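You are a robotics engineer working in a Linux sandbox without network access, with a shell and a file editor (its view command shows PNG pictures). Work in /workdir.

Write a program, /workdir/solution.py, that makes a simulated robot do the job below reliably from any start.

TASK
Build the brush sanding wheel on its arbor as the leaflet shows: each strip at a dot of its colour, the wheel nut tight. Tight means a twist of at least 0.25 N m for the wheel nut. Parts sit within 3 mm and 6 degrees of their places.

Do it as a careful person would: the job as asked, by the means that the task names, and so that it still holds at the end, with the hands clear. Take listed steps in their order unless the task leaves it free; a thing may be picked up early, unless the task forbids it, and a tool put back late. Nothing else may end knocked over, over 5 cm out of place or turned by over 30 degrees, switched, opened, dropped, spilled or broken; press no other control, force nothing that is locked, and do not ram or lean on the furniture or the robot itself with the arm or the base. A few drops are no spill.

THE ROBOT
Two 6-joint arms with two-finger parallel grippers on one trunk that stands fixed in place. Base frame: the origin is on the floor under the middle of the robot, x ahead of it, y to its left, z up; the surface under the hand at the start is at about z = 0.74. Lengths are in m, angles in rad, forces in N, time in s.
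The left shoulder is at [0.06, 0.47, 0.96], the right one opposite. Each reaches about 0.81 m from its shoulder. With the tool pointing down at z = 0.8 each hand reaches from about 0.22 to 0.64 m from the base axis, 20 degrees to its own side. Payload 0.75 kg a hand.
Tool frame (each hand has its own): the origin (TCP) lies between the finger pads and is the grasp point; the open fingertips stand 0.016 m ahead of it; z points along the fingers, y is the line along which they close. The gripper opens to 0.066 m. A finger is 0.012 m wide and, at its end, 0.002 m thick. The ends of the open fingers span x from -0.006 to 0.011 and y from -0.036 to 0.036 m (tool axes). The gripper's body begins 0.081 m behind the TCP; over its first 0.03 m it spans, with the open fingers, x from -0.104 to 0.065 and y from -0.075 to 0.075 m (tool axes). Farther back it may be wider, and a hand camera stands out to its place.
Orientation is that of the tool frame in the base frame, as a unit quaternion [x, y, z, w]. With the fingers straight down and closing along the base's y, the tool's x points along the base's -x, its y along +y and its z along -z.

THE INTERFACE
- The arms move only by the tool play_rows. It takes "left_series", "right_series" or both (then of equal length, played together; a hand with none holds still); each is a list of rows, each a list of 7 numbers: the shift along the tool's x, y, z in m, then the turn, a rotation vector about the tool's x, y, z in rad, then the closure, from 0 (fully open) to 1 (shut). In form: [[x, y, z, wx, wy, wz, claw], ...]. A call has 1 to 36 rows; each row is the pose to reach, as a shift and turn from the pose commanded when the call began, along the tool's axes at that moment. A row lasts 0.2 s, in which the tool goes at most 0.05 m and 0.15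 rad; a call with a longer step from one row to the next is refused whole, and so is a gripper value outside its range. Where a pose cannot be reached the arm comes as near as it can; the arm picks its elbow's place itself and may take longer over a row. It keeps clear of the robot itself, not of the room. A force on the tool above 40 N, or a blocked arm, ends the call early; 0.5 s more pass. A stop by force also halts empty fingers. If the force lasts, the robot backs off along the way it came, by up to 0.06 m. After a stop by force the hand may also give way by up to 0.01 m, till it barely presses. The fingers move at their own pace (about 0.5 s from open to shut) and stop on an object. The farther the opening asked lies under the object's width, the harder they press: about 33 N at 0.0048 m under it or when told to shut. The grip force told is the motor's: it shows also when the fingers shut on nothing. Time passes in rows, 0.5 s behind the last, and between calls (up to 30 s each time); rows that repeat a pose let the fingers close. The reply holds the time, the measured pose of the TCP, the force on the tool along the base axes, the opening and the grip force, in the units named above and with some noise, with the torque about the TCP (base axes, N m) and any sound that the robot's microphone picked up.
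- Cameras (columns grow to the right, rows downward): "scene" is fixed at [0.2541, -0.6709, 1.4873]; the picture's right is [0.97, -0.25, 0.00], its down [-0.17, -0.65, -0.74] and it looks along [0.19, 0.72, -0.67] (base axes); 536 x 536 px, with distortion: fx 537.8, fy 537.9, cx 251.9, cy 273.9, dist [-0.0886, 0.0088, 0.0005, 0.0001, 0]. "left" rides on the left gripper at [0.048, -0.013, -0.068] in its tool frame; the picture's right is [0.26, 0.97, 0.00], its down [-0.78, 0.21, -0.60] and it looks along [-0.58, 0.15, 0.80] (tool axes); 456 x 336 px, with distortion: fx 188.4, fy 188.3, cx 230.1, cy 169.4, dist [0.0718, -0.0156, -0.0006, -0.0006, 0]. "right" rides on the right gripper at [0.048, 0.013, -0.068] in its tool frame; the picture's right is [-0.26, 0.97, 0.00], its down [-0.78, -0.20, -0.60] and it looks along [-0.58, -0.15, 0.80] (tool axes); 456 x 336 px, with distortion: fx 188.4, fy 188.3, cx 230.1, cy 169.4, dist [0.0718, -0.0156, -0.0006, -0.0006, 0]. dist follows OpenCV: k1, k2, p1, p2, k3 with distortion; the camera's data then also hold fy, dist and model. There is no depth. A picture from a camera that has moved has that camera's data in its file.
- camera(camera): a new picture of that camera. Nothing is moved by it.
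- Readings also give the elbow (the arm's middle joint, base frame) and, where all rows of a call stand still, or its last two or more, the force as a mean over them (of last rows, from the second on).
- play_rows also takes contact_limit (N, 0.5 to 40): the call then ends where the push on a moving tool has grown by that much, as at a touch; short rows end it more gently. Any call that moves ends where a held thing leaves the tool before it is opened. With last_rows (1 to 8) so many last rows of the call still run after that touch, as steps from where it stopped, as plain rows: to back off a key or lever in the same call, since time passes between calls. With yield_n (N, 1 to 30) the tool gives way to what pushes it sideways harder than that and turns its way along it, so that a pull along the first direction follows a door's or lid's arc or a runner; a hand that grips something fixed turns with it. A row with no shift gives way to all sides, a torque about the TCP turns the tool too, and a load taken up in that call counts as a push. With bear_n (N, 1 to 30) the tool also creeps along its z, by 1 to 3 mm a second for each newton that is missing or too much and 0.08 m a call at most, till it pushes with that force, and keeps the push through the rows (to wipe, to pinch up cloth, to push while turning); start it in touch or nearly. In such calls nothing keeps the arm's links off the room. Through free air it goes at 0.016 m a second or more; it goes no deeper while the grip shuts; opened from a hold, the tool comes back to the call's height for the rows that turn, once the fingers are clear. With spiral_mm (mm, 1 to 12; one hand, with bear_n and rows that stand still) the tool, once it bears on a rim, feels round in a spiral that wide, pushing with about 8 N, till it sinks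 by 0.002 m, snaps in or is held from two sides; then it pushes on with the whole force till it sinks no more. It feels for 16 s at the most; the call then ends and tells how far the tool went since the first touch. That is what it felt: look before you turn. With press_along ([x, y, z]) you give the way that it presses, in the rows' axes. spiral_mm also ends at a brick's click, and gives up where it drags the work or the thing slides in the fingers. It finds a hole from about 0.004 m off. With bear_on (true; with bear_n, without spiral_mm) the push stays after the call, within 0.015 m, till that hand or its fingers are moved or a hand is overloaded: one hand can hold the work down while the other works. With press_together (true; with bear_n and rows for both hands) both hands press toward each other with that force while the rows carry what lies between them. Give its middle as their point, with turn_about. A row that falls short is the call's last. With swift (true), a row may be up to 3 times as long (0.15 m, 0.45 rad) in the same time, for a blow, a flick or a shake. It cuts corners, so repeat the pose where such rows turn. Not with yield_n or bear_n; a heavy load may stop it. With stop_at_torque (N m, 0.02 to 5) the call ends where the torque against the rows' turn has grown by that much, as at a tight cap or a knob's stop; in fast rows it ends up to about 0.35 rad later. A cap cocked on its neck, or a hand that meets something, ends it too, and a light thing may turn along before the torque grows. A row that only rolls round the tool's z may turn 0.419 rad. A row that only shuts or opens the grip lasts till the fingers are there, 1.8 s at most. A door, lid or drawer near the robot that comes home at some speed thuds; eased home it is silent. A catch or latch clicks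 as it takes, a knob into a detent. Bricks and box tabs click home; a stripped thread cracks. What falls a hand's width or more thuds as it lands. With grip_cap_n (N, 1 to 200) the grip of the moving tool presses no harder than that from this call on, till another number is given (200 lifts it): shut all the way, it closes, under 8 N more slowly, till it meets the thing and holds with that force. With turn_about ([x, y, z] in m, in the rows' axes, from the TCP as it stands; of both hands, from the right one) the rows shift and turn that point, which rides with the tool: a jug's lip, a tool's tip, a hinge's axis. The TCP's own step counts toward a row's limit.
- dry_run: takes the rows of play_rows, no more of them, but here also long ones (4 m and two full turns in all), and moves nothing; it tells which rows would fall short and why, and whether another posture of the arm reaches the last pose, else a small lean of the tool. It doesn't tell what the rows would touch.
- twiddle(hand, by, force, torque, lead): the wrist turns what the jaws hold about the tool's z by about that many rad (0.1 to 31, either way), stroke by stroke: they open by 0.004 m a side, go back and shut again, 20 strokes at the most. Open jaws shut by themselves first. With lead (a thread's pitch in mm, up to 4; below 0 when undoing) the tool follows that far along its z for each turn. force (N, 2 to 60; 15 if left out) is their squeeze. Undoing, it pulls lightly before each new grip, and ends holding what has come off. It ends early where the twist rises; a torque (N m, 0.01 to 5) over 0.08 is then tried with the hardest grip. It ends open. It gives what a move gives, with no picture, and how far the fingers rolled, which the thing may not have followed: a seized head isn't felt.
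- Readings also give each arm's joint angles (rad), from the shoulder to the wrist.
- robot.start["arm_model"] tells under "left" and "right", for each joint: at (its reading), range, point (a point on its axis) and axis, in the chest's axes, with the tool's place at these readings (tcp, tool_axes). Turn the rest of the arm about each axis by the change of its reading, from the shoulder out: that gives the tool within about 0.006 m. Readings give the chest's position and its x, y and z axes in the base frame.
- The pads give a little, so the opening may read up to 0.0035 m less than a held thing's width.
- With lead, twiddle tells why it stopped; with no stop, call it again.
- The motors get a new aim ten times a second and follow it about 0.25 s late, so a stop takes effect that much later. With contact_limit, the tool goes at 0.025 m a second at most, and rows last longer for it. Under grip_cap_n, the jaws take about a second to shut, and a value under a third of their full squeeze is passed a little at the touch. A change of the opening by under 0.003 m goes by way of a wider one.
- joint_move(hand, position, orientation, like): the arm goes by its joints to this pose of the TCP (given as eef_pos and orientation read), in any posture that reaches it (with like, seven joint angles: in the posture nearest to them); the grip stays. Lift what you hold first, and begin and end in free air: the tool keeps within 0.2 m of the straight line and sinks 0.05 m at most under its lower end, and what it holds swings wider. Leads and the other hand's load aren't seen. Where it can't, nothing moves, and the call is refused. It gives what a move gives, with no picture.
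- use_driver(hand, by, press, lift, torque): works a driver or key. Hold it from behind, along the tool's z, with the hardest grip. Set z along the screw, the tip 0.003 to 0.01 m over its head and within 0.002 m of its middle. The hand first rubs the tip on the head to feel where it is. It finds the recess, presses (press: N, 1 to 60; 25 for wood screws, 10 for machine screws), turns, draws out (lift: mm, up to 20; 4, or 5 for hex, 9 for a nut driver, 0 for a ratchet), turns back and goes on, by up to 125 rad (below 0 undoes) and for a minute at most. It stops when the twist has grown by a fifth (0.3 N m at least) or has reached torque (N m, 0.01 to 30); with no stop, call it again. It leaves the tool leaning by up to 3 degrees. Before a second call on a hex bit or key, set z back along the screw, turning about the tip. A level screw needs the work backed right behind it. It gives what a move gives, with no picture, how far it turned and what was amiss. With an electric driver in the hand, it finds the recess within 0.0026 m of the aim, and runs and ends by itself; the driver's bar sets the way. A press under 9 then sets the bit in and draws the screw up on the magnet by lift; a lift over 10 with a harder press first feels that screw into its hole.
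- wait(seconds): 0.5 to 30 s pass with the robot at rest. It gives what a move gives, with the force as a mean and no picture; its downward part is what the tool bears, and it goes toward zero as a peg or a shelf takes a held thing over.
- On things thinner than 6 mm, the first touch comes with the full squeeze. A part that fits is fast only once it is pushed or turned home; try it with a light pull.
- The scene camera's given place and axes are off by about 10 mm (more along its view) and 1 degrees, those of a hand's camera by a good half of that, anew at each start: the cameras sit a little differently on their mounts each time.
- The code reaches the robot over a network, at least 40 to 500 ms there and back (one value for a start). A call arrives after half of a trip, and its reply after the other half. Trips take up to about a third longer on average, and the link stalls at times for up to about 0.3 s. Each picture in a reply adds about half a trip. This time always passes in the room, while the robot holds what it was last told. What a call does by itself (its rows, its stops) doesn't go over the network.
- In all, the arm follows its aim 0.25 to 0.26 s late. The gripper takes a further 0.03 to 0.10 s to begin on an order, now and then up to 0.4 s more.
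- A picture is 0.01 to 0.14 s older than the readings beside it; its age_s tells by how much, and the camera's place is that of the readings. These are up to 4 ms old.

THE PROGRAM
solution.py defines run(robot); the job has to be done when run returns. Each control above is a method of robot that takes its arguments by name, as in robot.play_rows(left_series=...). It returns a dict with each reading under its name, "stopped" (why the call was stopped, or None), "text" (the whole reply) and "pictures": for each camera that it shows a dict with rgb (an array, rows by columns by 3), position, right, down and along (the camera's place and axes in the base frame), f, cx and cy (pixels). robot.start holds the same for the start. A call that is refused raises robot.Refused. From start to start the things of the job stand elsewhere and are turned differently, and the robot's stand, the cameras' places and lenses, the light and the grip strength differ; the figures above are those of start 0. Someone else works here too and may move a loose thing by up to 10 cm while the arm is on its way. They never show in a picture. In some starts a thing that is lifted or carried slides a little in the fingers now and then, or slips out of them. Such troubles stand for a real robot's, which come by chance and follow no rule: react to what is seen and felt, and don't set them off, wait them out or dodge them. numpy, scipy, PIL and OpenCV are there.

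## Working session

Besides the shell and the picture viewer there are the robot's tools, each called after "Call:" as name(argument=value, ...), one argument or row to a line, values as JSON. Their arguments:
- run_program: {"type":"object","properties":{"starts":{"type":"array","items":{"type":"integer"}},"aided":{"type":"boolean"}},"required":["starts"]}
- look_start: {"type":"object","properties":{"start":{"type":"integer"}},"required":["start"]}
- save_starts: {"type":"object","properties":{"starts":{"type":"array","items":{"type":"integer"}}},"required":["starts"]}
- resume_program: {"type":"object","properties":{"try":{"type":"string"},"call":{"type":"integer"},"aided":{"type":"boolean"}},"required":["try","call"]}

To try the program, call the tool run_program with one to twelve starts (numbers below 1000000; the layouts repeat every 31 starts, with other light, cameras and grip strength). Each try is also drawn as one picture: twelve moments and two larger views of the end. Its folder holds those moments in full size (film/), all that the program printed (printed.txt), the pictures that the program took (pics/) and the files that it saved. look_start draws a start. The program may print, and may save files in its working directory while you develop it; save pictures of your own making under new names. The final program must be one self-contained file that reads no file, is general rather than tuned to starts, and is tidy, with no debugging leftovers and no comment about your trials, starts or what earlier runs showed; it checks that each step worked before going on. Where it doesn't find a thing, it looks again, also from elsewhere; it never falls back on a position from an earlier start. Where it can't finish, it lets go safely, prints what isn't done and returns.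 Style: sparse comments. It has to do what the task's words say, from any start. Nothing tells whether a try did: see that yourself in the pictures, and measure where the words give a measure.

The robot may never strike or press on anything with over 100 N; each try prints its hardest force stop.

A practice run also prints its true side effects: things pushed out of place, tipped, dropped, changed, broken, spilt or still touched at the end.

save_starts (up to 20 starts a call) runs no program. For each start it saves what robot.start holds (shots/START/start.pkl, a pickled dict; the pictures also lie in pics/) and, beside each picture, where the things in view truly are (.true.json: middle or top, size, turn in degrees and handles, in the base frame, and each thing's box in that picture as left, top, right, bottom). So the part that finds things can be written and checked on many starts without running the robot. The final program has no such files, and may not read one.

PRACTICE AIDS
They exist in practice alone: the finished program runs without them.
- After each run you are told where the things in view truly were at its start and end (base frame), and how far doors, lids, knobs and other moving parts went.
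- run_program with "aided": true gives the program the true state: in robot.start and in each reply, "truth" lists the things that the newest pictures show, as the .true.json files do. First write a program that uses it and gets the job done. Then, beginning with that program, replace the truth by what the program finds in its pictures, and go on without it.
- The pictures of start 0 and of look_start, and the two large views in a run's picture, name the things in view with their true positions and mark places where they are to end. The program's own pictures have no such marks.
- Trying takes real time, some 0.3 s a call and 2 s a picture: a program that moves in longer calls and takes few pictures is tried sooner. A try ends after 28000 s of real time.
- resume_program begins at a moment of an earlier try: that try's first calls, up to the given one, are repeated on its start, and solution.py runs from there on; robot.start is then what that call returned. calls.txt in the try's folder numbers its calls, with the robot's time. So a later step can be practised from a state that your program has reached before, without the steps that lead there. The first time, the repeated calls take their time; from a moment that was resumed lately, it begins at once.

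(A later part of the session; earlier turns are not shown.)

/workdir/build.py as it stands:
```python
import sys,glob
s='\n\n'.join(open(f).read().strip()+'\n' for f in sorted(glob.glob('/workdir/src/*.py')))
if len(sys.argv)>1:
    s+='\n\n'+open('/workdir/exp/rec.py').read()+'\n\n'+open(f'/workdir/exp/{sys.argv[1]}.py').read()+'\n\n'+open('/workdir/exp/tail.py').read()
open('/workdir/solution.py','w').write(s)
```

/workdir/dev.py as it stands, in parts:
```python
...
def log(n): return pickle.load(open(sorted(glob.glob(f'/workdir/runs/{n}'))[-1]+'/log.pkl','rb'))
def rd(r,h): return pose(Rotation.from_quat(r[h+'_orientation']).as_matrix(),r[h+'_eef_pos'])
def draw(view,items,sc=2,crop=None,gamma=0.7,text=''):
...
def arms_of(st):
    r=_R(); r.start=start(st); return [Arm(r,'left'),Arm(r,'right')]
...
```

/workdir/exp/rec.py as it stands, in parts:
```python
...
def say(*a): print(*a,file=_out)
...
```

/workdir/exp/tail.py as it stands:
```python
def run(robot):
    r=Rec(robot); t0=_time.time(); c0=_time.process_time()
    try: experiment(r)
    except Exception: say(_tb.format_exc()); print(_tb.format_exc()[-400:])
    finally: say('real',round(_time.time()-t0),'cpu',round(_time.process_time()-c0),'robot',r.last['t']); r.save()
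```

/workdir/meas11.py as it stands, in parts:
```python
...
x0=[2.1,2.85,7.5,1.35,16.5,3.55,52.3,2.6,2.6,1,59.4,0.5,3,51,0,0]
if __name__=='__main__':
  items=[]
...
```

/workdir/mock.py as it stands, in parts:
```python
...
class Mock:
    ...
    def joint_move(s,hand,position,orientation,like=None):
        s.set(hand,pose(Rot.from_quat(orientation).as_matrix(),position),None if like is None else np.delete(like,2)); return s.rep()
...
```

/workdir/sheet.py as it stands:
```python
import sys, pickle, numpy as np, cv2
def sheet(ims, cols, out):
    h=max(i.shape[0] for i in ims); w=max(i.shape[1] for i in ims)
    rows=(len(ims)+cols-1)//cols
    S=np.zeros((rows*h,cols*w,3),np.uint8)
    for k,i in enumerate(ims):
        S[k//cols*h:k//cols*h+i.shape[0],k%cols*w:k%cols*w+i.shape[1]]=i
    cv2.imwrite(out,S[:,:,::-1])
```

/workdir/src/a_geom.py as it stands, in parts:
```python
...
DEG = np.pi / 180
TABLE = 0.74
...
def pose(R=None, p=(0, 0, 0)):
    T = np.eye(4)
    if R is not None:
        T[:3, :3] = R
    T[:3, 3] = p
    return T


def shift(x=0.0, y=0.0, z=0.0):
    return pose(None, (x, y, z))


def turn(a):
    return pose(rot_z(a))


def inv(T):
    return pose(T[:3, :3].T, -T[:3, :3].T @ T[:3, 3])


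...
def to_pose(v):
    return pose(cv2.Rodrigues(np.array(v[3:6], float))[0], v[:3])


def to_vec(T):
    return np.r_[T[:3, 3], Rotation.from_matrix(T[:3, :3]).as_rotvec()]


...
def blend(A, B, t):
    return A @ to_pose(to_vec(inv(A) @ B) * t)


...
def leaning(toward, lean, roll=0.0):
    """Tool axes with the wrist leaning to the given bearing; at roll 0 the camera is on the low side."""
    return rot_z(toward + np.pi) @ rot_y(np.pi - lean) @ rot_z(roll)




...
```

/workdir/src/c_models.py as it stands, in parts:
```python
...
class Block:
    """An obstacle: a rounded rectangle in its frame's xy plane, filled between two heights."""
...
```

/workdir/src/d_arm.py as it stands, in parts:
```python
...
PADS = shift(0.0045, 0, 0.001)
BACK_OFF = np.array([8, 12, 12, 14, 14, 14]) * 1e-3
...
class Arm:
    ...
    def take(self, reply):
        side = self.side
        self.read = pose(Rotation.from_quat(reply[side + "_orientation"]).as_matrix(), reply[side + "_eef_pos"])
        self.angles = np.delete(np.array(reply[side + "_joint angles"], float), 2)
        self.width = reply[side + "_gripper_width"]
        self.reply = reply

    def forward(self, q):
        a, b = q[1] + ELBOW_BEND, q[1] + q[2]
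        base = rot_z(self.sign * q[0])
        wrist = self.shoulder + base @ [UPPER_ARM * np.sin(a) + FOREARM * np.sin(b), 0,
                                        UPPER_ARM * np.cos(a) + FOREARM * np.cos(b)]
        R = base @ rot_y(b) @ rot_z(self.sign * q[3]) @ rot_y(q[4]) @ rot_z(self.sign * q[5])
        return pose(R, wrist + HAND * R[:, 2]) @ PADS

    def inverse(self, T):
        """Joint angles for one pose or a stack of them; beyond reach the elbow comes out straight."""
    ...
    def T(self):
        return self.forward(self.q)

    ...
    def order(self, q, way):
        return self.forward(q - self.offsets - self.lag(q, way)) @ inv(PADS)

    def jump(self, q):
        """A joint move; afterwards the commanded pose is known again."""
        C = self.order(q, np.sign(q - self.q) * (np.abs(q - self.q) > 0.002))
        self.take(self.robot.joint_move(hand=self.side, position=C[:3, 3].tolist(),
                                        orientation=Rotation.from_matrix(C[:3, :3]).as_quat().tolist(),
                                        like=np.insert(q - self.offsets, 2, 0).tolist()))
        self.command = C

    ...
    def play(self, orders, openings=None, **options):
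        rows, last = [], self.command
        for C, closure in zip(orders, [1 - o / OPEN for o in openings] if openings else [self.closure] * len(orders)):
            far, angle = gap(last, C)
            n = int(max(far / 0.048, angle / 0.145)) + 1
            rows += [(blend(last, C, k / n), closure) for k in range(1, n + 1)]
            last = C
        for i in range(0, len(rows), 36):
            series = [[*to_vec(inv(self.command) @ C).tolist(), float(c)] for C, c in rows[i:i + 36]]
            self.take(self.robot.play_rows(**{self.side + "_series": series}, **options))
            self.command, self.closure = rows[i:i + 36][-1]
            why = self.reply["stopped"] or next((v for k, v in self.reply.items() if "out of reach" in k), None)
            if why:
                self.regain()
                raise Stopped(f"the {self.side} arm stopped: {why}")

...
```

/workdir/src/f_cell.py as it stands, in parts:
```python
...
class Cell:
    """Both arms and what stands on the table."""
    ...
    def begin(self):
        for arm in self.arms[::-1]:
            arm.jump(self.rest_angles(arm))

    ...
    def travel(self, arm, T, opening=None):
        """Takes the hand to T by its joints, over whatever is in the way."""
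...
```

```bash
cd /workdir && cat /tmp/ps.txt; sed -n '11,$p' runs/012_start14/out.txt | grep -v -e '>sunk' -e '>check_hold' -e '>grip' | cut -c1-130
```

```text
USER       PID %CPU %MEM    VSZ   RSS TTY      STAT START   TIME COMMAND
root         1  0.2  0.3  68096 15252 ?        S<Ll 15:28   0:20 /process_api --firecracker-init --addr 0.0.0.0:2024 --max-ws-buffer-size 32768 --block-local-connections --log-vsock-port 5002 --contro
agent      445  0.0  0.1   6008  5088 ?        Ss   15:28   0:00 bash /dev/fd/3
== checkpoint stock call 52 t 99.7
hub [435.2 138.6 740.0 -3]
flange [551.5 -167.6 739.5 0]
flange [554.1 143.8 739.3 -0]
wheel nut [409.9 -91.9 739.9 33]
spacer collar [433.8 -14.2 740.2 -0]
rack [534.8 334.4 740.0 10]
rack [450.6 -284.5 740.0 8]
plate [532.6 33.2 740.5 0] [array([  6.2,   0.8,  -4.4, -21.9, -33.2,  25. ]), array([-13.4,  -1.1,   1.5,  33.6, -38.8,   1.3])]
>slide_on spacer collar 0.0124 @52 t100
 >route spacer collar . 0.1368 @52 t100
  = (left g(0,40) [0.0 0.0 0.0 160] [532.6 33.2 752.9 160] 0)
 >pick left spacer collar g(0,40) [0.0 0.0 0.0 160] @52 t100
  miss [-1.3 -0.1 -0.6] rot [-3.7  4.6  0.3]
  see#24 spacer collar 0.58 85 [ 1.   2.2  0.5 -8.6  0.8 -0. ]
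  miss [-1.6 -0.1 -1.5] rot [-3.4  1.9  4.9]
  miss [1.  0.3 0.1] rot [ 4.8 -1.  -0.6]
   = 0.0347
 miss [-1.1  1.2 -2.1] rot [ 5.4  2.5 -0. ]
  see#25 spacer collar 0.64 76 [ -1.1   0.1  -2.4  16.8 -54.4   0. ]
  see#25 spacer collar 0.64 79 [  0.8   0.6  -0.3  10.7 -76.5  -0. ]
  see#25 spacer collar 0.66 76 [-2.6  0.1 -2.6 15.1 62.7  0. ]
 >enter left [532.6 33.2 844.7 160] 0.001 0.005 @63 t136
  miss [0.1 0.6 0.4] rot [-4.9  2.6  1. ]
   = 0.007029
   = 0.007029
  = True
 >let_go left 0.058 @66 t144
   = 0.0584
 see#26 spacer collar 0.65 86 [ 0.7  0.9  1.2 -5.6  4.8  0.8]
== checkpoint spacer collar call 69 t 148.8
>slide_on flange 0.0284 @69 t149
 >route flange . 0.1208 @69 t149
  = (right g(0,40) [0.0 0.0 0.0 170] [532.6 33.2 768.9 -130] 0)
 >pick right flange g(0,40) [0.0 0.0 0.0 170] @69 t149
  miss [-0.4  2.5 -0.6] rot [9.2 0.7 2.2]
  see#27 flange 0.75 80 [-0.1  0.  -0.3  4.   4.9  0. ]
  miss [ 0.3 -1.4 -0.1] rot [-4.7  0.1 -5.4]
   = 0.0568
 miss [-1.5 -0.6 -2.1] rot [-3.5  4.9  0. ]
  see#28 flange 0.70 74 [-0.1 -0.   0.4  7.6  9.4  0. ]
 >enter right [532.6 33.2 844.7 -130] 0.001 0.005 @80 t181
  miss [-1.   1.  -0.3] rot [ 1.5 -2.   2.2]
  miss [ 2.4 -0.4 -0.3] rot [ 0.7 -1.7 -2.4]
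  miss [-0.3 -0.9 -0.4] rot [-2.3  3.2  0.1]
   = 0.006793
   = 0.006793
  = True
 >let_go right 0.066 @85 t192
   = 0.0647
 see#29 flange 0.62 80 [-0.1  0.1  0.9  1.8  8.4  0.2]
== checkpoint flange call 88 t 195.8
>slide_on hub 0.0384 @88 t196
 >route hub . 0.1108 @88 t196
  = (left g(15,30) [0.0 0.0 0.0 60] [532.6 33.2 778.9 120] 0)
 >pick left hub g(15,30) [0.0 0.0 0.0 60] @88 t196
  miss [ 0.8 -1.1  0.7] rot [ 4.  -5.3 -4.7]
  see#30 hub 0.87 308 [ 0.6 -0.1 -0.5 -1.1 -4.5  0.8]
  miss [-1.4  0.3 -1.3] rot [0.  3.4 1.5]
  miss [1.1 0.1 0.4] rot [ 0.4 -1.6 -0.1]
   = 0.0574
 miss [ 0.   1.6 -2.2] rot [ 5.6  4.7 -2.4]
  see#31 hub 0.86 305 [ 1.   0.3 -0.  -1.2 -1.  12.1]
 >enter left [532.6 33.2 844.7 120] 0.001 0.005 @100 t228
  miss [ 0.2 -0.2 -0.7] rot [-0.7 -0.2 -2.1]
   = 0.006961
   = 0.006961
  = True
 >let_go left 0.066 @103 t236
   = 0.0657
 see#32 hub 0.80 306 [-0.1  0.4  1.  -3.  -1.6 -4.4]
== checkpoint hub call 106 t 239.4
== checkpoint parked call 107 t 245.2
>fit_strip coarse strip hub . @107 t245
 >route coarse strip . 0.05 @107 t245
  = (left g(89,30) [0.0 0.0 0.0 0] [532.6 55.3 813.9 90] 1)
 >pick left coarse strip g(89,30) [0.0 0.0 0.0 0] @107 t245
  miss [ 1.4 -0.9 -2.6] rot [2.  1.4 2.4]
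  see#33 coarse strip 0.73 286 [ 3.5 -0.7 -1.4  8.9 18.7 35.7]
  miss [ 2.6 -1.4  2. ] rot [-5.7 -8.8 -0.3]
  miss [0.7 0.8 0.4] rot [ 0.7 -4.3  1.7]
   = 0.0535
 miss [-0.2  1.5 -2.3] rot [ 3.9  5.5 -0.5]
  see#34 coarse strip 0.87 278 [-0.6  1.2  0.7  0.8 12.3 11.1]
 see#34 hub 0.56 161 [ 0.2 -0.6  0.8 -0.1  2.1 -7. ]
 >enter left [533.0 54.6 839.6 90] 0.0007 0.0035 @117 t272
  miss [ 0.3  0.2 -0.5] rot [ 5.3 -2.3 -1.5]
   = 0.005194
   = 0.005194
  = True
  = 0.02434
  see#35 coarse strip 0.81 297 [ 0.1 -0.2  0.1 -4.6 -1.8 16.4]
 see#35 hub 0.77 209 [ 0.   0.5 -0.1 -0.6 -4.3 13.1]
 >let_go left 0.066 @121 t279
   = 0.066
 = 3
== checkpoint red0 call 124 t 283.3
>fit_strip coarse strip hub . @124 t283
 >route coarse strip . 0.05 @124 t283
  = (left g(-90,25) [0.0 0.0 0.0 0] [513.5 22.1 813.9 -150] 2)
 >pick left coarse strip g(-90,25) [0.0 0.0 0.0 0] @124 t283
  miss [0.1 1.2 3. ] rot [-2.9 -1.4 -0.2]
  see#37 coarse strip 0.66 260 [ 2.9 -0.3 -0.1 -5.2 20.9 28. ]
  miss [-0.  -0.4  0.9] rot [ 6.   1.9 -0.7]
   = 0.0535
 miss [-0.7 -1.9 -2.6] rot [-0.3  0.4 -2.4]
  see#38 coarse strip 0.82 247 [-1.  -0.1  0.1  3.3 29.4  2.8]
 see#38 hub 0.83 251 [-1.1  0.5  1.3  0.9  2.7  6.6]
 >enter left [512.6 22.4 840.2 -150] 0.0007 0.0035 @133 t304
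  miss [-1.1  1.6 -1.6] rot [ 0.9 -0.8  0.8]
  miss [-0.1  1.1 -1.6] rot [3.2 0.2 2.7]
  miss [-2.3  0.9 -3.3] rot [ 5.3  5.7 -1.6]
   = 0.00168
   = 0.002611
  = False
 miss [ 0.1 -1.5  1.4] rot [-4.5  2.5  2. ]
  see#39 coarse strip 0.82 247 [  0.1  -3.6   0.2 -79.5  -4.  -11.5]
 see#39 hub 0.77 240 [ -1.    0.3   1.2   2.6   1.9 -62.1]
 >enter left [511.9 23.4 840.1 -153] 0.0007 0.0035 @140 t321
  miss [ 0.8 -0.7 -0.6] rot [-3.8 -4.9 -2.7]
  miss [ 0.6  2.1 -0. ] rot [7.6 3.4 1.8]
  miss [-0.  -0.9  2.4] rot [-0.4 -1.9 -0.1]
   = 0.00199
   = 0.002159
  = False
 miss [-1.  -1.4 -3.2] rot [-1.5  3.4 -1.4]
  see#40 coarse strip 0.81 247 [ 0.2 -0.1 -0.1 -4.9 -4.3 -1.7]
 see#40 hub 0.82 256 [ -0.9   0.4   1.3   1.9   2.4 -63.4]
 >enter left [512.1 23.6 840.2 -154] 0.0007 0.0035 @147 t339
  miss [1.6 1.2 0.2] rot [ 4.5  2.6 -0.2]
  miss [-1.   0.1  2.5] rot [-6.   0.   4.4]
  miss [0.3 0.1 0.2] rot [ 0.1 -2.7 -5.2]
   = 0.007215
   = 0.007215
  = True
  = 0.02578
  see#41 coarse strip 0.75 246 [ 0.1  0.  -0.   0.2 -2.  -1.4]
 see#41 hub 0.81 230 [ 0.2  0.1 -0.1 -0.8 -2.6  0.2]
 >let_go left 0.066 @153 t349
   = 0.066
 = 7
== checkpoint red1 call 156 t 354.3
>fit_strip coarse strip hub . @156 t354
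 >route coarse strip . 0.05 @156 t354
  = (left g(89,30) [0.0 0.0 0.0 0] [551.7 44.2 813.9 30] 0)
 >pick left coarse strip g(89,30) [0.0 0.0 0.0 0] @156 t354
  miss [ 1.2  1.7 -2.1] rot [11.4 -6.2  2.5]
  see#43 coarse strip 0.72 312 [ 1.   0.9 -1.1 20.8 18.  17.3]
  miss [ 0.2  1.4 -1.4] rot [ 3.5 -0.  -6.1]
  miss [-0.5  0.3 -0.8] rot [-0.2 -2.2  3.2]
   = 0.0535
 miss [-1.4 -1.2 -0.5] rot [ 3.5  4.7 -4.7]
  see#44 coarse strip 0.84 296 [-0.9 -0.   0.7 -0.4 20.6 38.2]
 see#44 hub 0.48 144 [ -0.1  -0.3   0.8   0.9  -1.5 -61.5]
 >enter left [552.2 42.7 839.7 27] 0.0007 0.0035 @166 t379
  miss [ 1.  0. -0.] rot [ 1.8 -1.1  5.6]
  miss [ 0.8  1.9 -0.2] rot [ 1.2 -2.1 -2.8]
  miss [-1.5 -1.3 -1.9] rot [5.1 3.1 2.2]
   = 0.0004179
   = 0.0004101
  = False
 miss [1.2 0.6 0.9] rot [-5.2 -0.2 -1.9]
  see#45 coarse strip 0.84 296 [0.  0.1 0.1 0.7 0.6 3.3]
 see#45 hub 0.52 153 [  0.   -0.5   0.7  -0.5  -1.  -58.7]
 >enter left [552.3 42.6 839.6 27] 0.0007 0.0035 @173 t397
  miss [-1.5 -1.4  0.1] rot [-1.9 -3.   1.8]
  miss [ 0.4  2.  -1.9] rot [ 7.3  7.5 -4.3]
  miss [-0.9  0.1  2.4] rot [-2.8 -0.9 -6. ]
   = 0.005469
   = 0.005469
  = True
  = 0.02303
  see#46 coarse strip 0.70 296 [ 0.1 -0.1 -0.1  1.4 -2.3  0.2]
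 see#46 hub 0.76 211 [-0.1  0.3 -0.2  2.8 -0.5 -2.9]
 >let_go left 0.066 @179 t407
   = 0.066
 = 1
== checkpoint red2 call 182 t 411.7
real 463 cpu 25 robot 417.4
```

```bash
cd /workdir && cat > ana.py <<'E'
from dev import *
def replay(run):
    """yield per play_rows call: side, list of commanded joint vectors (reading space), final q, tag, index"""
    L=log(run); arms=arms_of(0); A={a.side:a for a in arms}; cmd={}; out=[]; last={}
    for i,(n,kw,rep,tag) in enumerate(L['log']):
        if n=='joint_move': cmd[kw['hand']]=pose(Rotation.from_quat(kw['orientation']).as_matrix(),kw['position'])
        if n=='play_rows':
            for h in A:
                if h+'_series' in kw and h in cmd:
                    C=[cmd[h]@to_pose(r[:6]) for r in kw[h+'_series']]; cmd[h]=C[-1]
                    out.append(dict(i=i+1,side=h,qc=A[h].inverse(np.array(C)@PADS),q=A[h].inverse(rd(rep,h)@PADS),q0=last.get(h),tag=tag,t=rep['t'],rep=rep))
        if 'left_eef_pos' in rep:
            for h in A: last[h]=A[h].inverse(rd(rep,h)@PADS)
    return out
if __name__=='__main__':
  for c in replay(sys.argv[1]):
    if c['tag']=='enter' and len(c['qc'])==6 and c['i']>int(sys.argv[2]):
        qc=c['qc']; 
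        if np.abs(qc[0]-qc[1]).max()<1e-6: print(c['i'],'way',np.sign(qc[2]-qc[1]).astype(int),'step',((qc[-1]-qc[-2])*1000).round(1),'lag',((c['q']-qc[-1])*1000).round(1))
E
python3 ana.py 012_start14 110; python3 ana.py 012_start0 100;  sed -n '11,$p' runs/012_start0/out.txt | grep -e ' = [TF]' -e 'see#.*hub' | cut -c1-130
```

```text
118 way [ 1  1  1 -1 -1  1] step [-0.   1.8  3.5 -1.3 -4.8  2.6] lag [-3.3 12.2 -7.2  3.9  7.  -5.4]
134 way [ 1  1  1  1 -1 -1] step [-0.   1.4  4.2  0.5 -5.5 -1. ] lag [-2.   1.4 12.1 -5.1 -0.2  2.7]
135 way [ 1  1  1  1 -1 -1] step [ 0.   1.4  4.2  0.5 -5.5 -1. ] lag [-2.   3.6  5.5 -8.2  0.8  6. ]
136 way [ 1  1  1  1 -1 -1] step [-0.   1.4  4.2  0.5 -5.5 -1. ] lag [-0.6  4.  12.2 -6.6  0.9  4.5]
141 way [ 1  1  1  1 -1 -1] step [ 0.   1.9  3.4  1.  -5.1 -1.6] lag [-1.4  5.7  7.3 -1.2 -5.  -0.5]
142 way [ 1  1  1  1 -1 -1] step [ 0.   1.9  3.4  1.  -5.1 -1.6] lag [-3.1  8.4 -1.8 -8.2 10.3  6.3]
143 way [ 1  1  1  1 -1 -1] step [ 0.   1.9  3.4  1.  -5.1 -1.6] lag [-0.9  6.2 -4.6 -9.1 10.7  8.5]
148 way [ 1  1  1  1 -1 -1] step [ 0.   1.9  3.4  1.  -5.1 -1.6] lag [ -3.6  15.6 -14.6  -7.1  18.5   5.7]
149 way [ 1  1  1  1 -1 -1] step [ 0.   1.9  3.4  1.  -5.1 -1.6] lag [-2.4  4.2  0.4 -2.9  8.3  8.5]
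150 way [ 1  1  1  1 -1 -1] step [ 0.   1.9  3.4  1.  -5.1 -1.6] lag [-3.2  6.6 -1.7 -2.5  9.2 -0. ]
167 way [ 1  1  1  1 -1 -1] step [ 0.   0.9  5.1  0.9 -5.7 -1.8] lag [ -1.6  15.2 -10.7  -8.9   9.   10.6]
168 way [ 1  1  1  1 -1 -1] step [ 0.   0.9  5.1  0.9 -5.7 -1.8] lag [-4.8 11.1 -2.3 -5.7  5.9  0.2]
169 way [ 1  1  1  1 -1 -1] step [ 0.   0.9  5.1  0.9 -5.7 -1.8] lag [  0.9  17.3  -9.9 -12.7  10.5  12.3]
174 way [ 1  1  1  1 -1 -1] step [-0.   0.9  5.   0.9 -5.7 -1.8] lag [ 0.6  6.9  8.1 -6.7 -3.8  6.8]
175 way [ 1  1  1  1 -1 -1] step [ 0.   0.9  5.   0.9 -5.7 -1.8] lag [ -3.9  23.1 -23.2  -7.4  21.9   3.9]
176 way [ 1  1  1  1 -1 -1] step [ 0.   0.9  5.   0.9 -5.7 -1.8] lag [-3.6 10.7 -2.5 -1.6  9.4 -3.6]
101 way [ 1  1  1  1 -1 -1] step [-0.   1.9  3.4  0.2 -5.2 -0.2] lag [-2.7  9.4  9.7 -7.6  6.9  7.3]
118 way [ 1  1  1 -1 -1  1] step [ 0.   1.9  3.4 -1.3 -4.7  2.6] lag [-5.2  6.9  1.  10.2  4.6 -9.4]
119 way [ 1  1  1 -1 -1  1] step [-0.   1.9  3.4 -1.3 -4.7  2.6] lag [-4.3  4.8  7.   9.2  1.  -2.9]
120 way [ 1  1  1 -1 -1  1] step [-0.   1.9  3.4 -1.3 -4.7  2.6] lag [-3.7  9.7 -5.   6.9 10.4 -0.6]
136 way [ 1  1  1  1 -1 -1] step [ 0.   1.5  4.   0.6 -5.4 -1. ] lag [-3.   9.4 -4.6 -0.  11.3 -2.8]
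137 way [ 1  1  1  1 -1 -1] step [-0.   1.5  4.   0.6 -5.4 -1. ] lag [-4.3  9.5 -0.9 -0.4  7.5 -1. ]
138 way [ 1  1  1  1 -1 -1] step [-0.   1.5  4.   0.6 -5.4 -1. ] lag [-1.7 12.5 -9.7 -3.  15.3  2.7]
  = True
  = True
  see#30 hub 0.94 311 [ 0.1 -0.2 -0.2 -2.2 -3.9  0.8]
  see#31 hub 0.91 308 [ 0.9 -0.1  0.2 -8.8 -2.3  3.6]
  = True
 see#32 hub 0.80 306 [ 0.1  0.2  0.9 -0.5 -1.5 -1.5]
 see#34 hub 0.62 179 [-0.1 -0.3  0.9 -4.   0.  -2.8]
  = True
 see#35 hub 0.73 195 [ 0.   0.2  0.1  0.9 -2.9  1.3]
 see#38 hub 0.82 251 [-0.1 -0.1  1.1 -0.2  1.8 -0.3]
  = True
 see#39 hub 0.80 236 [-0.3 -0.1 -0.1  0.9 -0.1  2.8]
 see#42 hub 0.58 169 [ 0.2 -0.4  0.8 -1.4  2.7  2.1]
  = True
 see#43 hub 0.74 193 [ 0.2  0.1 -0.2  2.5 -0.8 -1.5]
```

```bash
cd /workdir && cat > ik_id.py <<'E'
from ana import *
arms={a.side:a for a in arms_of(0)}
IP=inv(PADS)
def fk(a,q): return a.forward(q)@IP
def err(T,C): return np.r_[C[:3,3]-T[:3,3],cv2.Rodrigues(C[:3,:3]@T[:3,:3].T)[0].ravel()]
def jac(a,q): T=fk(a,q); return np.array([err(T,fk(a,q+1e-6*e))/1e-6 for e in np.eye(6)]).T
D=[]
for run in ('012_start14','012_start0','011_start14','011_start3'):
    C=replay(run)
    for p,c in zip(C,C[1:]):
        qc=c['qc']
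        if 4<=len(qc)<=8 and np.abs(qc[0]-qc[1]).max()<1e-6 and np.abs(qc[1]-qc[2]).max()>1e-3 and p['side']==c['side'] and np.abs(qc[-1]-qc[0]).max()<0.12:
            a=arms[c['side']]; way=np.sign(qc[2]-qc[1]).astype(int)
            D.append(dict(key=(run,c['side'],tuple(way),len(qc),tuple((qc[-1]/0.15).round()[[0,3,5]])),J=jac(a,qc[-1]),path=np.r_[p['qc'][-3:],qc],lag=c['q']-qc[-1]))
G={}
for d in D: G.setdefault(d['key'],[]).append(d)
G=[g for g in G.values() if len(g)>=3]; D=[d for g in G for d in g]; print(len(G),len(D))
def resid(E):
    out=[]; i=0
    for g in G:
        r=np.array([d['lag']-E[i+k] for k,d in enumerate(g)]); r=r-r.mean(0); out+=[np.r_[d['J']@x,x]*np.sqrt(len(g)/(len(g)-1)) for d,x in zip(g,r)]; i+=len(g)
    return np.sqrt((np.array(out)**2).mean(0))*1000
print('none',resid(np.zeros((len(D),6))))
def sim(d,tp,tr,lam,w,ticks,maxit):
    J=d['J']*np.array([1,1,1,w,w,w])[:,None]; K=J.T@np.linalg.solve(J@J.T+lam**2*np.eye(6),J); aim=d['path'][0].copy()
    for a,b in zip(d['path'],d['path'][1:]):
        for t in range(1,ticks+1):
            q=a+(b-a)*t/ticks
            for _ in range(maxit):
                e=d['J']@(q-aim)
                if e[:3]@e[:3]<tp*tp and e[3:]@e[3:]<tr*tr: break
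                aim+=K@(q-aim)
    return aim-d['path'][-1]
if __name__=='__main__':
  R=[]
  for tp,tr,lam,w,ticks,mi in itertools.product((0.0005,0.001,0.0015,0.002,0.003),(0.005,0.01,0.02,0.035),(0.02,0.05,0.1,0.2),(0.3,1),(1,2),(30,)):
    r=resid([sim(d,tp,tr,lam,w,ticks,mi) for d in D]); R.append((np.linalg.norm(r[6:]),(tp,tr,lam,w,ticks),r))
  for r in sorted(R,key=lambda r:r[0])[:8]: print(r)
E
time python3 ik_id.py
```

```text
20 144
none [0.673 0.725 0.816 0.    0.    0.    1.504 2.745 5.783 5.822 4.408 6.615]
(np.float64(54.393170092349045), (0.0015, 0.005, 0.2, 0.3, 2), array([ 0.659,  0.735,  0.832,  0.   ,  0.   ,  0.   ,  4.494,  9.584, 18.246, 18.98 , 21.659, 41.04 ]))
(np.float64(54.393170092349045), (0.0015, 0.005, 0.2, 1, 2), array([ 0.659,  0.735,  0.832,  0.   ,  0.   ,  0.   ,  4.494,  9.584, 18.246, 18.98 , 21.659, 41.04 ]))
(np.float64(54.393170092349045), (0.0015, 0.01, 0.2, 0.3, 2), array([ 0.659,  0.735,  0.832,  0.   ,  0.   ,  0.   ,  4.494,  9.584, 18.246, 18.98 , 21.659, 41.04 ]))
(np.float64(54.393170092349045), (0.0015, 0.01, 0.2, 1, 2), array([ 0.659,  0.735,  0.832,  0.   ,  0.   ,  0.   ,  4.494,  9.584, 18.246, 18.98 , 21.659, 41.04 ]))
(np.float64(54.393170092349045), (0.0015, 0.02, 0.2, 0.3, 2), array([ 0.659,  0.735,  0.832,  0.   ,  0.   ,  0.   ,  4.494,  9.584, 18.246, 18.98 , 21.659, 41.04 ]))
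(np.float64(54.393170092349045), (0.0015, 0.02, 0.2, 1, 2), array([ 0.659,  0.735,  0.832,  0.   ,  0.   ,  0.   ,  4.494,  9.584, 18.246, 18.98 , 21.659, 41.04 ]))
(np.float64(54.393170092349045), (0.0015, 0.035, 0.2, 0.3, 2), array([ 0.659,  0.735,  0.832,  0.   ,  0.   ,  0.   ,  4.494,  9.584, 18.246, 18.98 , 21.659, 41.04 ]))
(np.float64(54.393170092349045), (0.0015, 0.035, 0.2, 1, 2), array([ 0.659,  0.735,  0.832,  0.   ,  0.   ,  0.   ,  4.494,  9.584, 18.246, 18.98 , 21.659, 41.04 ]))
real	0m7.062s
user	0m7.087s
sys	0m0.081s
```

```bash
cd /workdir && sed -i 's/cv2.Rodrigues(C\[:3,:3\]@T\[:3,:3\].T)\[0\].ravel()/Rotation.from_matrix(C[:3,:3]@T[:3,:3].T).as_rotvec()/' ik_id.py && time python3 ik_id.py | cut -c1-220
```

```text
20 144
none [0.673 0.725 0.816 2.387 2.279 2.328 1.504 2.745 5.783 5.822 4.408 6.615]
(np.float64(11.807842099985606), (0.0005, 0.005, 0.1, 1, 2), array([0.683, 0.72 , 0.815, 2.387, 2.277, 2.326, 1.507, 2.742, 5.774, 5.794, 4.396, 6.587]))
(np.float64(11.807842099985606), (0.0005, 0.01, 0.1, 1, 2), array([0.683, 0.72 , 0.815, 2.387, 2.277, 2.326, 1.507, 2.742, 5.774, 5.794, 4.396, 6.587]))
(np.float64(11.807842099985606), (0.0005, 0.02, 0.1, 1, 2), array([0.683, 0.72 , 0.815, 2.387, 2.277, 2.326, 1.507, 2.742, 5.774, 5.794, 4.396, 6.587]))
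(np.float64(11.807842099985606), (0.0005, 0.035, 0.1, 1, 2), array([0.683, 0.72 , 0.815, 2.387, 2.277, 2.326, 1.507, 2.742, 5.774, 5.794, 4.396, 6.587]))
(np.float64(11.810388945788686), (0.001, 0.01, 0.05, 0.3, 1), array([0.678, 0.722, 0.815, 2.388, 2.271, 2.322, 1.507, 2.759, 5.802, 5.767, 4.408, 6.577]))
(np.float64(11.810388945788686), (0.001, 0.02, 0.05, 0.3, 1), array([0.678, 0.722, 0.815, 2.388, 2.271, 2.322, 1.507, 2.759, 5.802, 5.767, 4.408, 6.577]))
(np.float64(11.810388945788686), (0.001, 0.035, 0.05, 0.3, 1), array([0.678, 0.722, 0.815, 2.388, 2.271, 2.322, 1.507, 2.759, 5.802, 5.767, 4.408, 6.577]))
(np.float64(11.810538313492414), (0.0015, 0.01, 0.05, 0.3, 1), array([0.678, 0.722, 0.815, 2.388, 2.272, 2.322, 1.507, 2.759, 5.801, 5.767, 4.409, 6.577]))
real	0m7.270s
user	0m7.340s
sys	0m0.080s
```

```bash
cd /workdir && cat > exp/e4.py <<'E'
def gB(side,th): return pose(leaning(side*np.pi/2,th),(0.025,0,0.051))@shift(z=-0.007)
def experiment(r):
    c=Cell(r); c.begin(); c.unknown=[Block(shift(z=TABLE),0.1,half=(2,2))]; arm=c.arms[0]
    np.set_printoptions(precision=2)
    T=shift(0.52,0.03,0.92)@turn(210*DEG)@shift(0.022)@gB(-1,0.5); c.travel(arm,T)
    q=arm.inverse(T); up=arm.inverse(shift(z=0.008)@T); way=np.where(q<up,-1.,1.)
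    B=arm.order(up-way*BACK_OFF,-way); M=arm.order(up,way); G=arm.order(q,way)
    def e(): return np.r_[arm.T[:3,3]-T[:3,3],to_vec(arm.T@inv(T))[3:]]*1000
    def jm(C):
        arm.take(r.joint_move(hand=arm.side,position=C[:3,3].tolist(),orientation=Rotation.from_matrix(C[:3,:3]).as_quat().tolist(),like=np.insert(q,2,0).tolist())); arm.command=C
    def test(name,f,n=10):
        E=[]; t0=r.last['t']
        for k in range(n): E.append(f())
        E=np.array(E); say(name,'t',round((r.last['t']-t0)/n,1),'mean',E.mean(0),'sd',E.std(0,ddof=1)); r.extra[name]=E
    def a(): arm.play([B,B,M,blend(M,G,.5),G]); return e()
    def b(): arm.play([B,B,M,blend(M,G,.5),G]+[G]*5); return e()
    def cc(): jm(B); jm(M); jm(G); return e()
    def d(): jm(B); jm(G); return e()
    def f(): arm.play([B,B,M]); e1=e(); arm.play([blend(M,G,.5),G]); e2=e(); arm.play([G]); e3=e(); arm.play([G]*4); return np.r_[e1[:3],e2[:3],e3[:3],e()[:3]]
    def g(): arm.play([B,B,M]); arm.play([blend(M,G,k/10) for k in range(1,11)]); return e()
    def h(): arm.play([B,B,M]); arm.play([G],contact_limit=30); return e()
    for n,fn in (('rows',a),('hold',b),('jm3',cc),('jm2',d),('split',f),('slow',g),('limit',h)): test(n,fn)
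    say(r.extra['split'])
E
python3 build.py e4
```

```text
(no output)
```

Call:
run_program(
  starts=[14],
  aided=true,
)

```text
start 14: the program ran to its end; ended at 226 s after 153 calls; force stops 0; side effects: none; picture: runs/013_start14/film.png
truly, at the start (base frame, m): spacer collar middle [0.426, -0.017, 0.748], turned -178.0 degrees; flange middle [0.547, 0.143, 0.745], turned -2.0 degrees; flange middle [0.544, -0.169, 0.745], turned 51.0 degrees; slotted hub middle [0.428, 0.137, 0.77], turned 146.0 degrees; coarse brush strip middle [0.429, 0.312, 0.778], turned -79.0 degrees; coarse brush strip middle [0.469, 0.32, 0.778], turned -79.0 degrees; coarse brush strip middle [0.508, 0.327, 0.778], turned -79.0 degrees; coarse brush strip middle [0.547, 0.335, 0.778], turned -79.0 degrees; coarse brush strip middle [0.586, 0.343, 0.778], turned -79.0 degrees; coarse brush strip middle [0.625, 0.351, 0.778], turned -79.0 degrees; fine brush strip middle [0.345, -0.299, 0.778], turned -82.0 degrees; fine brush strip middle [0.384, -0.294, 0.778], turned -82.0 degrees; fine brush strip middle [0.424, -0.289, 0.778], turned -82.0 degrees; fine brush strip middle [0.463, -0.283, 0.778], turned -82.0 degrees; fine brush strip middle [0.503, -0.278, 0.778], turned -82.0 degrees; fine brush strip middle [0.543, -0.273, 0.778], turned -82.0 degrees
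truly, at the end (base frame, m): spacer collar middle [0.426, -0.017, 0.748], turned -178.0 degrees; flange middle [0.547, 0.143, 0.745], turned -2.0 degrees; flange middle [0.544, -0.169, 0.745], turned 51.0 degrees; slotted hub middle [0.428, 0.137, 0.77], turned 146.0 degrees; coarse brush strip middle [0.429, 0.312, 0.778], turned -79.0 degrees; coarse brush strip middle [0.469, 0.32, 0.778], turned -79.0 degrees; coarse brush strip middle [0.508, 0.327, 0.778], turned -79.0 degrees; coarse brush strip middle [0.547, 0.335, 0.778], turned -79.0 degrees; coarse brush strip middle [0.586, 0.343, 0.778], turned -79.0 degrees; coarse brush strip middle [0.625, 0.351, 0.778], turned -79.0 degrees; fine brush strip middle [0.345, -0.299, 0.778], turned -82.0 degrees; fine brush strip middle [0.384, -0.294, 0.778], turned -82.0 degrees; fine brush strip middle [0.424, -0.289, 0.778], turned -82.0 degrees; fine brush strip middle [0.463, -0.283, 0.778], turned -82.0 degrees; fine brush strip middle [0.503, -0.278, 0.778], turned -82.0 degrees; fine brush strip middle [0.543, -0.273, 0.778], turned -82.0 degrees
```

```bash
cd /workdir && cat runs/013_start14/out.txt
```

```text
rows t 1.8 mean [-0.   -0.74 -0.77  1.32  0.6   1.82] sd [0.79 0.68 1.33 1.97 2.76 3.65]
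hold t 2.8 mean [ 0.41 -0.01 -1.24  1.38  1.97  1.81] sd [0.84 1.01 0.58 2.09 1.91 1.77]
jm3 t 3.1 mean [-0.1  -0.27  0.47 -0.23 -0.63  0.39] sd [0.48 0.28 1.37 1.51 2.76 1.91]
jm2 t 2.1 mean [ 0.56  0.27 -2.27  2.63  3.66  3.57] sd [0.15 0.3  0.29 1.63 2.55 2.81]
split t 5.2 mean [ 0.24  0.79  5.07 -0.07  0.21 -0.39 -0.19  0.21 -0.39 -0.34  0.27 -0.22] sd [1.35 0.89 1.37 1.04 1.11 1.06 1.02 1.08 1.05 1.   1.08 1.01]
slow t 4.2 mean [-0.22 -0.17  0.84  0.09  0.7   1.16] sd [0.5  0.4  1.37 1.96 1.83 1.73]
limit t 2.5 mean [-0.04 -0.58 -0.72  0.5  -0.04  1.45] sd [1.59 0.7  1.55 3.21 2.36 2.44]
[[ 0.54  0.1   6.93 -0.05 -0.5   0.52 -0.15 -0.4   0.62 -0.25 -0.4   0.82]
 [-1.28  0.21  6.45 -0.57 -0.61 -0.67 -0.67 -0.61 -0.67 -0.87 -0.51 -0.47]
 [ 2.11  0.8   4.24  1.23  0.19 -0.97  0.93  0.09 -0.87  0.73  0.09 -0.67]
 [ 1.74  0.8   6.13  0.04  1.4  -0.87 -0.06  1.3  -0.77 -0.26  1.4  -0.47]
 [-0.35  1.41  5.33 -0.24  0.5   1.12 -0.24  0.5   1.22 -0.44  0.6   1.22]
 [ 0.13  2.    6.03  0.56  2.    0.02  0.56  2.    0.02  0.46  2.1   0.22]
 [ 1.91  2.3   4.95  1.03  1.5  -1.86  0.83  1.5  -1.86  0.73  1.5  -1.56]
 [ 0.01  0.72  2.46  0.63 -0.41 -0.27  0.53 -0.41 -0.27  0.33 -0.41 -0.07]
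 [-0.56 -0.4   3.93 -1.15 -0.7  -1.88 -1.35 -0.7  -1.98 -1.45 -0.6  -1.88]
 [-1.89 -0.08  4.26 -2.17 -1.3   0.94 -2.27 -1.2   0.64 -2.37 -1.1   0.74]]
real 149 cpu 0 robot 226.3
```

```bash
cd /workdir && python3 - <<'E'
s=open('exp/e4.py').read()
s=s[:s.index('    def a():')]+'''    def ramp(A,C,n): return [blend(A,C,k/n) for k in range(1,n+1)]
    H=blend(M,G,0.6); U=arm.order(arm.inverse(shift(z=0.01)@T),-way); U2=arm.order(arm.inverse(shift(z=0.01)@T),way)
    def v1(): jm(B); jm(H); e1=e(); arm.play(ramp(H,G,4)); return np.r_[e1[:3],e()[:3]]
    def v2(): arm.play(ramp(G,B,6)+ramp(B,M,8)+ramp(M,G,16)); return e()
    def v3(): arm.play([B,B,M]+ramp(M,G,25)); return e()
    def v4(): arm.play(ramp(G,U,5)+ramp(U,U2,5)+ramp(U2,G,12)); return e()
    def v5(): arm.play([B,B,M]+ramp(M,blend(M,G,0.03),12)); e1=e(); arm.play(ramp(M,G,4)); return np.r_[e1[:3],e()[:3]]
    def v6(): arm.play([B,B,M]+ramp(M,H,12)); e1=e(); arm.play(ramp(H,G,4)); return np.r_[e1[:3],e()[:3]]
    for n,fn in (('jm+rows',v1),('gentle',v2),('25',v3),('plain',v4),('decay',v5),('12+4',v6)): test(n,fn)
    for n in ('jm+rows','decay','12+4'): E=r.extra[n]; say(n,'change sd',(E[:,3:]-E[:,:3]).std(0,ddof=1))
'''
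open('exp/e5.py','w').write(s)
E
python3 build.py e5
```

```text
(no output)
```

Call:
run_program(
  starts=[14,5],
  aided=true,
)

```text
start 14: the program ran to its end; ended at 339 s after 103 calls; force stops 0; side effects: none; picture: runs/014_start14/film.png
truly, at the start (base frame, m): spacer collar middle [0.426, -0.017, 0.748], turned -178.0 degrees; flange middle [0.547, 0.143, 0.745], turned -2.0 degrees; flange middle [0.544, -0.169, 0.745], turned 51.0 degrees; slotted hub middle [0.428, 0.137, 0.77], turned 146.0 degrees; coarse brush strip middle [0.429, 0.312, 0.778], turned -79.0 degrees; coarse brush strip middle [0.469, 0.32, 0.778], turned -79.0 degrees; coarse brush strip middle [0.508, 0.327, 0.778], turned -79.0 degrees; coarse brush strip middle [0.547, 0.335, 0.778], turned -79.0 degrees; coarse brush strip middle [0.586, 0.343, 0.778], turned -79.0 degrees; coarse brush strip middle [0.625, 0.351, 0.778], turned -79.0 degrees; fine brush strip middle [0.345, -0.299, 0.778], turned -82.0 degrees; fine brush strip middle [0.384, -0.294, 0.778], turned -82.0 degrees; fine brush strip middle [0.424, -0.289, 0.778], turned -82.0 degrees; fine brush strip middle [0.463, -0.283, 0.778], turned -82.0 degrees; fine brush strip middle [0.503, -0.278, 0.778], turned -82.0 degrees; fine brush strip middle [0.543, -0.273, 0.778], turned -82.0 degrees
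truly, at the end (base frame, m): spacer collar middle [0.426, -0.017, 0.748], turned -178.0 degrees; flange middle [0.547, 0.143, 0.745], turned -2.0 degrees; flange middle [0.544, -0.169, 0.745], turned 51.0 degrees; slotted hub middle [0.428, 0.137, 0.77], turned 146.0 degrees; coarse brush strip middle [0.429, 0.312, 0.778], turned -79.0 degrees; coarse brush strip middle [0.469, 0.32, 0.778], turned -79.0 degrees; coarse brush strip middle [0.508, 0.327, 0.778], turned -79.0 degrees; coarse brush strip middle [0.547, 0.335, 0.778], turned -79.0 degrees; coarse brush strip middle [0.586, 0.343, 0.778], turned -79.0 degrees; coarse brush strip middle [0.625, 0.351, 0.778], turned -79.0 degrees; fine brush strip middle [0.345, -0.299, 0.778], turned -82.0 degrees; fine brush strip middle [0.384, -0.294, 0.778], turned -82.0 degrees; fine brush strip middle [0.424, -0.289, 0.778], turned -82.0 degrees; fine brush strip middle [0.463, -0.283, 0.778], turned -82.0 degrees; fine brush strip middle [0.503, -0.278, 0.778], turned -82.0 degrees; fine brush strip middle [0.543, -0.273, 0.778], turned -82.0 degrees

start 5: the program ran to its end; ended at 324 s after 103 calls; force stops 0; side effects: none; picture: runs/014_start5/film.png
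truly, at the start (base frame, m): spacer collar middle [0.256, 0.225, 0.748], turned 45.0 degrees; flange middle [0.519, 0.211, 0.745], turned -161.0 degrees; flange middle [0.568, -0.07, 0.745], turned -79.0 degrees; slotted hub middle [0.377, 0.149, 0.77], turned -53.0 degrees; coarse brush strip middle [0.48, 0.411, 0.778], turned -116.0 degrees; coarse brush strip middle [0.516, 0.394, 0.778], turned -116.0 degrees; coarse brush strip middle [0.552, 0.376, 0.778], turned -116.0 degrees; coarse brush strip middle [0.588, 0.359, 0.778], turned -116.0 degrees; coarse brush strip middle [0.624, 0.342, 0.778], turned -116.0 degrees; coarse brush strip middle [0.66, 0.324, 0.778], turned -116.0 degrees; fine brush strip middle [0.387, -0.292, 0.778], turned -100.0 degrees; fine brush strip middle [0.426, -0.299, 0.778], turned -100.0 degrees; fine brush strip middle [0.465, -0.306, 0.778], turned -100.0 degrees; fine brush strip middle [0.505, -0.313, 0.778], turned -100.0 degrees; fine brush strip middle [0.544, -0.321, 0.778], turned -100.0 degrees; fine brush strip middle [0.583, -0.328, 0.778], turned -100.0 degrees
truly, at the end (base frame, m): spacer collar middle [0.256, 0.225, 0.748], turned 45.0 degrees; flange middle [0.519, 0.211, 0.745], turned -161.0 degrees; flange middle [0.568, -0.07, 0.745], turned -79.0 degrees; slotted hub middle [0.377, 0.149, 0.77], turned -53.0 degrees; coarse brush strip middle [0.48, 0.411, 0.778], turned -116.0 degrees; coarse brush strip middle [0.516, 0.394, 0.778], turned -116.0 degrees; coarse brush strip middle [0.552, 0.376, 0.778], turned -116.0 degrees; coarse brush strip middle [0.588, 0.359, 0.778], turned -116.0 degrees; coarse brush strip middle [0.624, 0.342, 0.778], turned -116.0 degrees; coarse brush strip middle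 [0.66, 0.324, 0.778], turned -116.0 degrees; fine brush strip middle [0.387, -0.292, 0.778], turned -100.0 degrees; fine brush strip middle [0.426, -0.299, 0.778], turned -100.0 degrees; fine brush strip middle [0.465, -0.306, 0.778], turned -100.0 degrees; fine brush strip middle [0.505, -0.313, 0.778], turned -100.0 degrees; fine brush strip middle [0.544, -0.321, 0.778], turned -100.0 degrees; fine brush strip middle [0.583, -0.328, 0.778], turned -100.0 degrees
```

```bash
cd /workdir && cat runs/014_start*/out.txt
```

```text
jm+rows t 3.7 mean [ 0.46  0.07  0.92 -0.19 -0.42 -0.05] sd [0.37 0.31 0.28 0.56 0.55 1.48]
gentle t 6.8 mean [-0.07  0.18 -0.12  0.1   0.53  2.78] sd [0.37 0.54 2.16 2.08 2.13 3.15]
25 t 6.4 mean [-0.29 -0.15  1.74 -1.24 -0.94  0.15] sd [0.52 0.3  2.43 3.7  2.99 2.25]
plain t 5.2 mean [-0.73 -0.12  2.63 -3.2  -2.    0.54] sd [0.46 0.3  2.4  1.16 3.52 2.65]
decay t 5.4 mean [-0.5   0.21  5.62 -0.23 -0.29  1.09] sd [1.   0.59 0.88 0.78 0.84 1.87]
12+4 t 5.4 mean [-0.19  0.15  2.61 -0.21  0.06  0.82] sd [0.47 0.41 0.8  0.51 0.24 1.5 ]
jm+rows change sd [0.67 0.63 1.56]
decay change sd [0.58 0.68 1.97]
12+4 change sd [0.43 0.45 1.65]
real 218 cpu 1 robot 338.4
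jm+rows t 3.3 mean [-0.35 -0.34  0.93 -1.01 -0.26 -1.61] sd [0.24 0.22 0.35 0.38 0.36 0.53]
gentle t 6.7 mean [-0.63 -0.17  0.21  0.97  0.19  1.21] sd [0.58 0.6  1.31 2.42 1.39 2.81]
25 t 6.2 mean [-0.93 -0.25  0.23  0.21 -0.16  0.62] sd [0.39 0.37 1.31 3.14 1.86 1.44]
plain t 5.0 mean [-0.72 -0.1   2.1  -0.6  -1.37  2.06] sd [0.26 0.37 1.81 3.23 1.73 1.52]
decay t 5.1 mean [-0.82  0.02  6.45 -0.57 -0.15  0.12] sd [0.37 0.49 0.51 0.38 0.44 1.2 ]
12+4 t 5.1 mean [-0.58 -0.15  2.57 -0.83 -0.14 -0.1 ] sd [0.8  0.66 0.86 0.63 0.65 1.8 ]
jm+rows change sd [0.4  0.24 0.6 ]
decay change sd [0.32 0.34 1.42]
12+4 change sd [0.56 0.46 1.91]
real 212 cpu 1 robot 323.8
```

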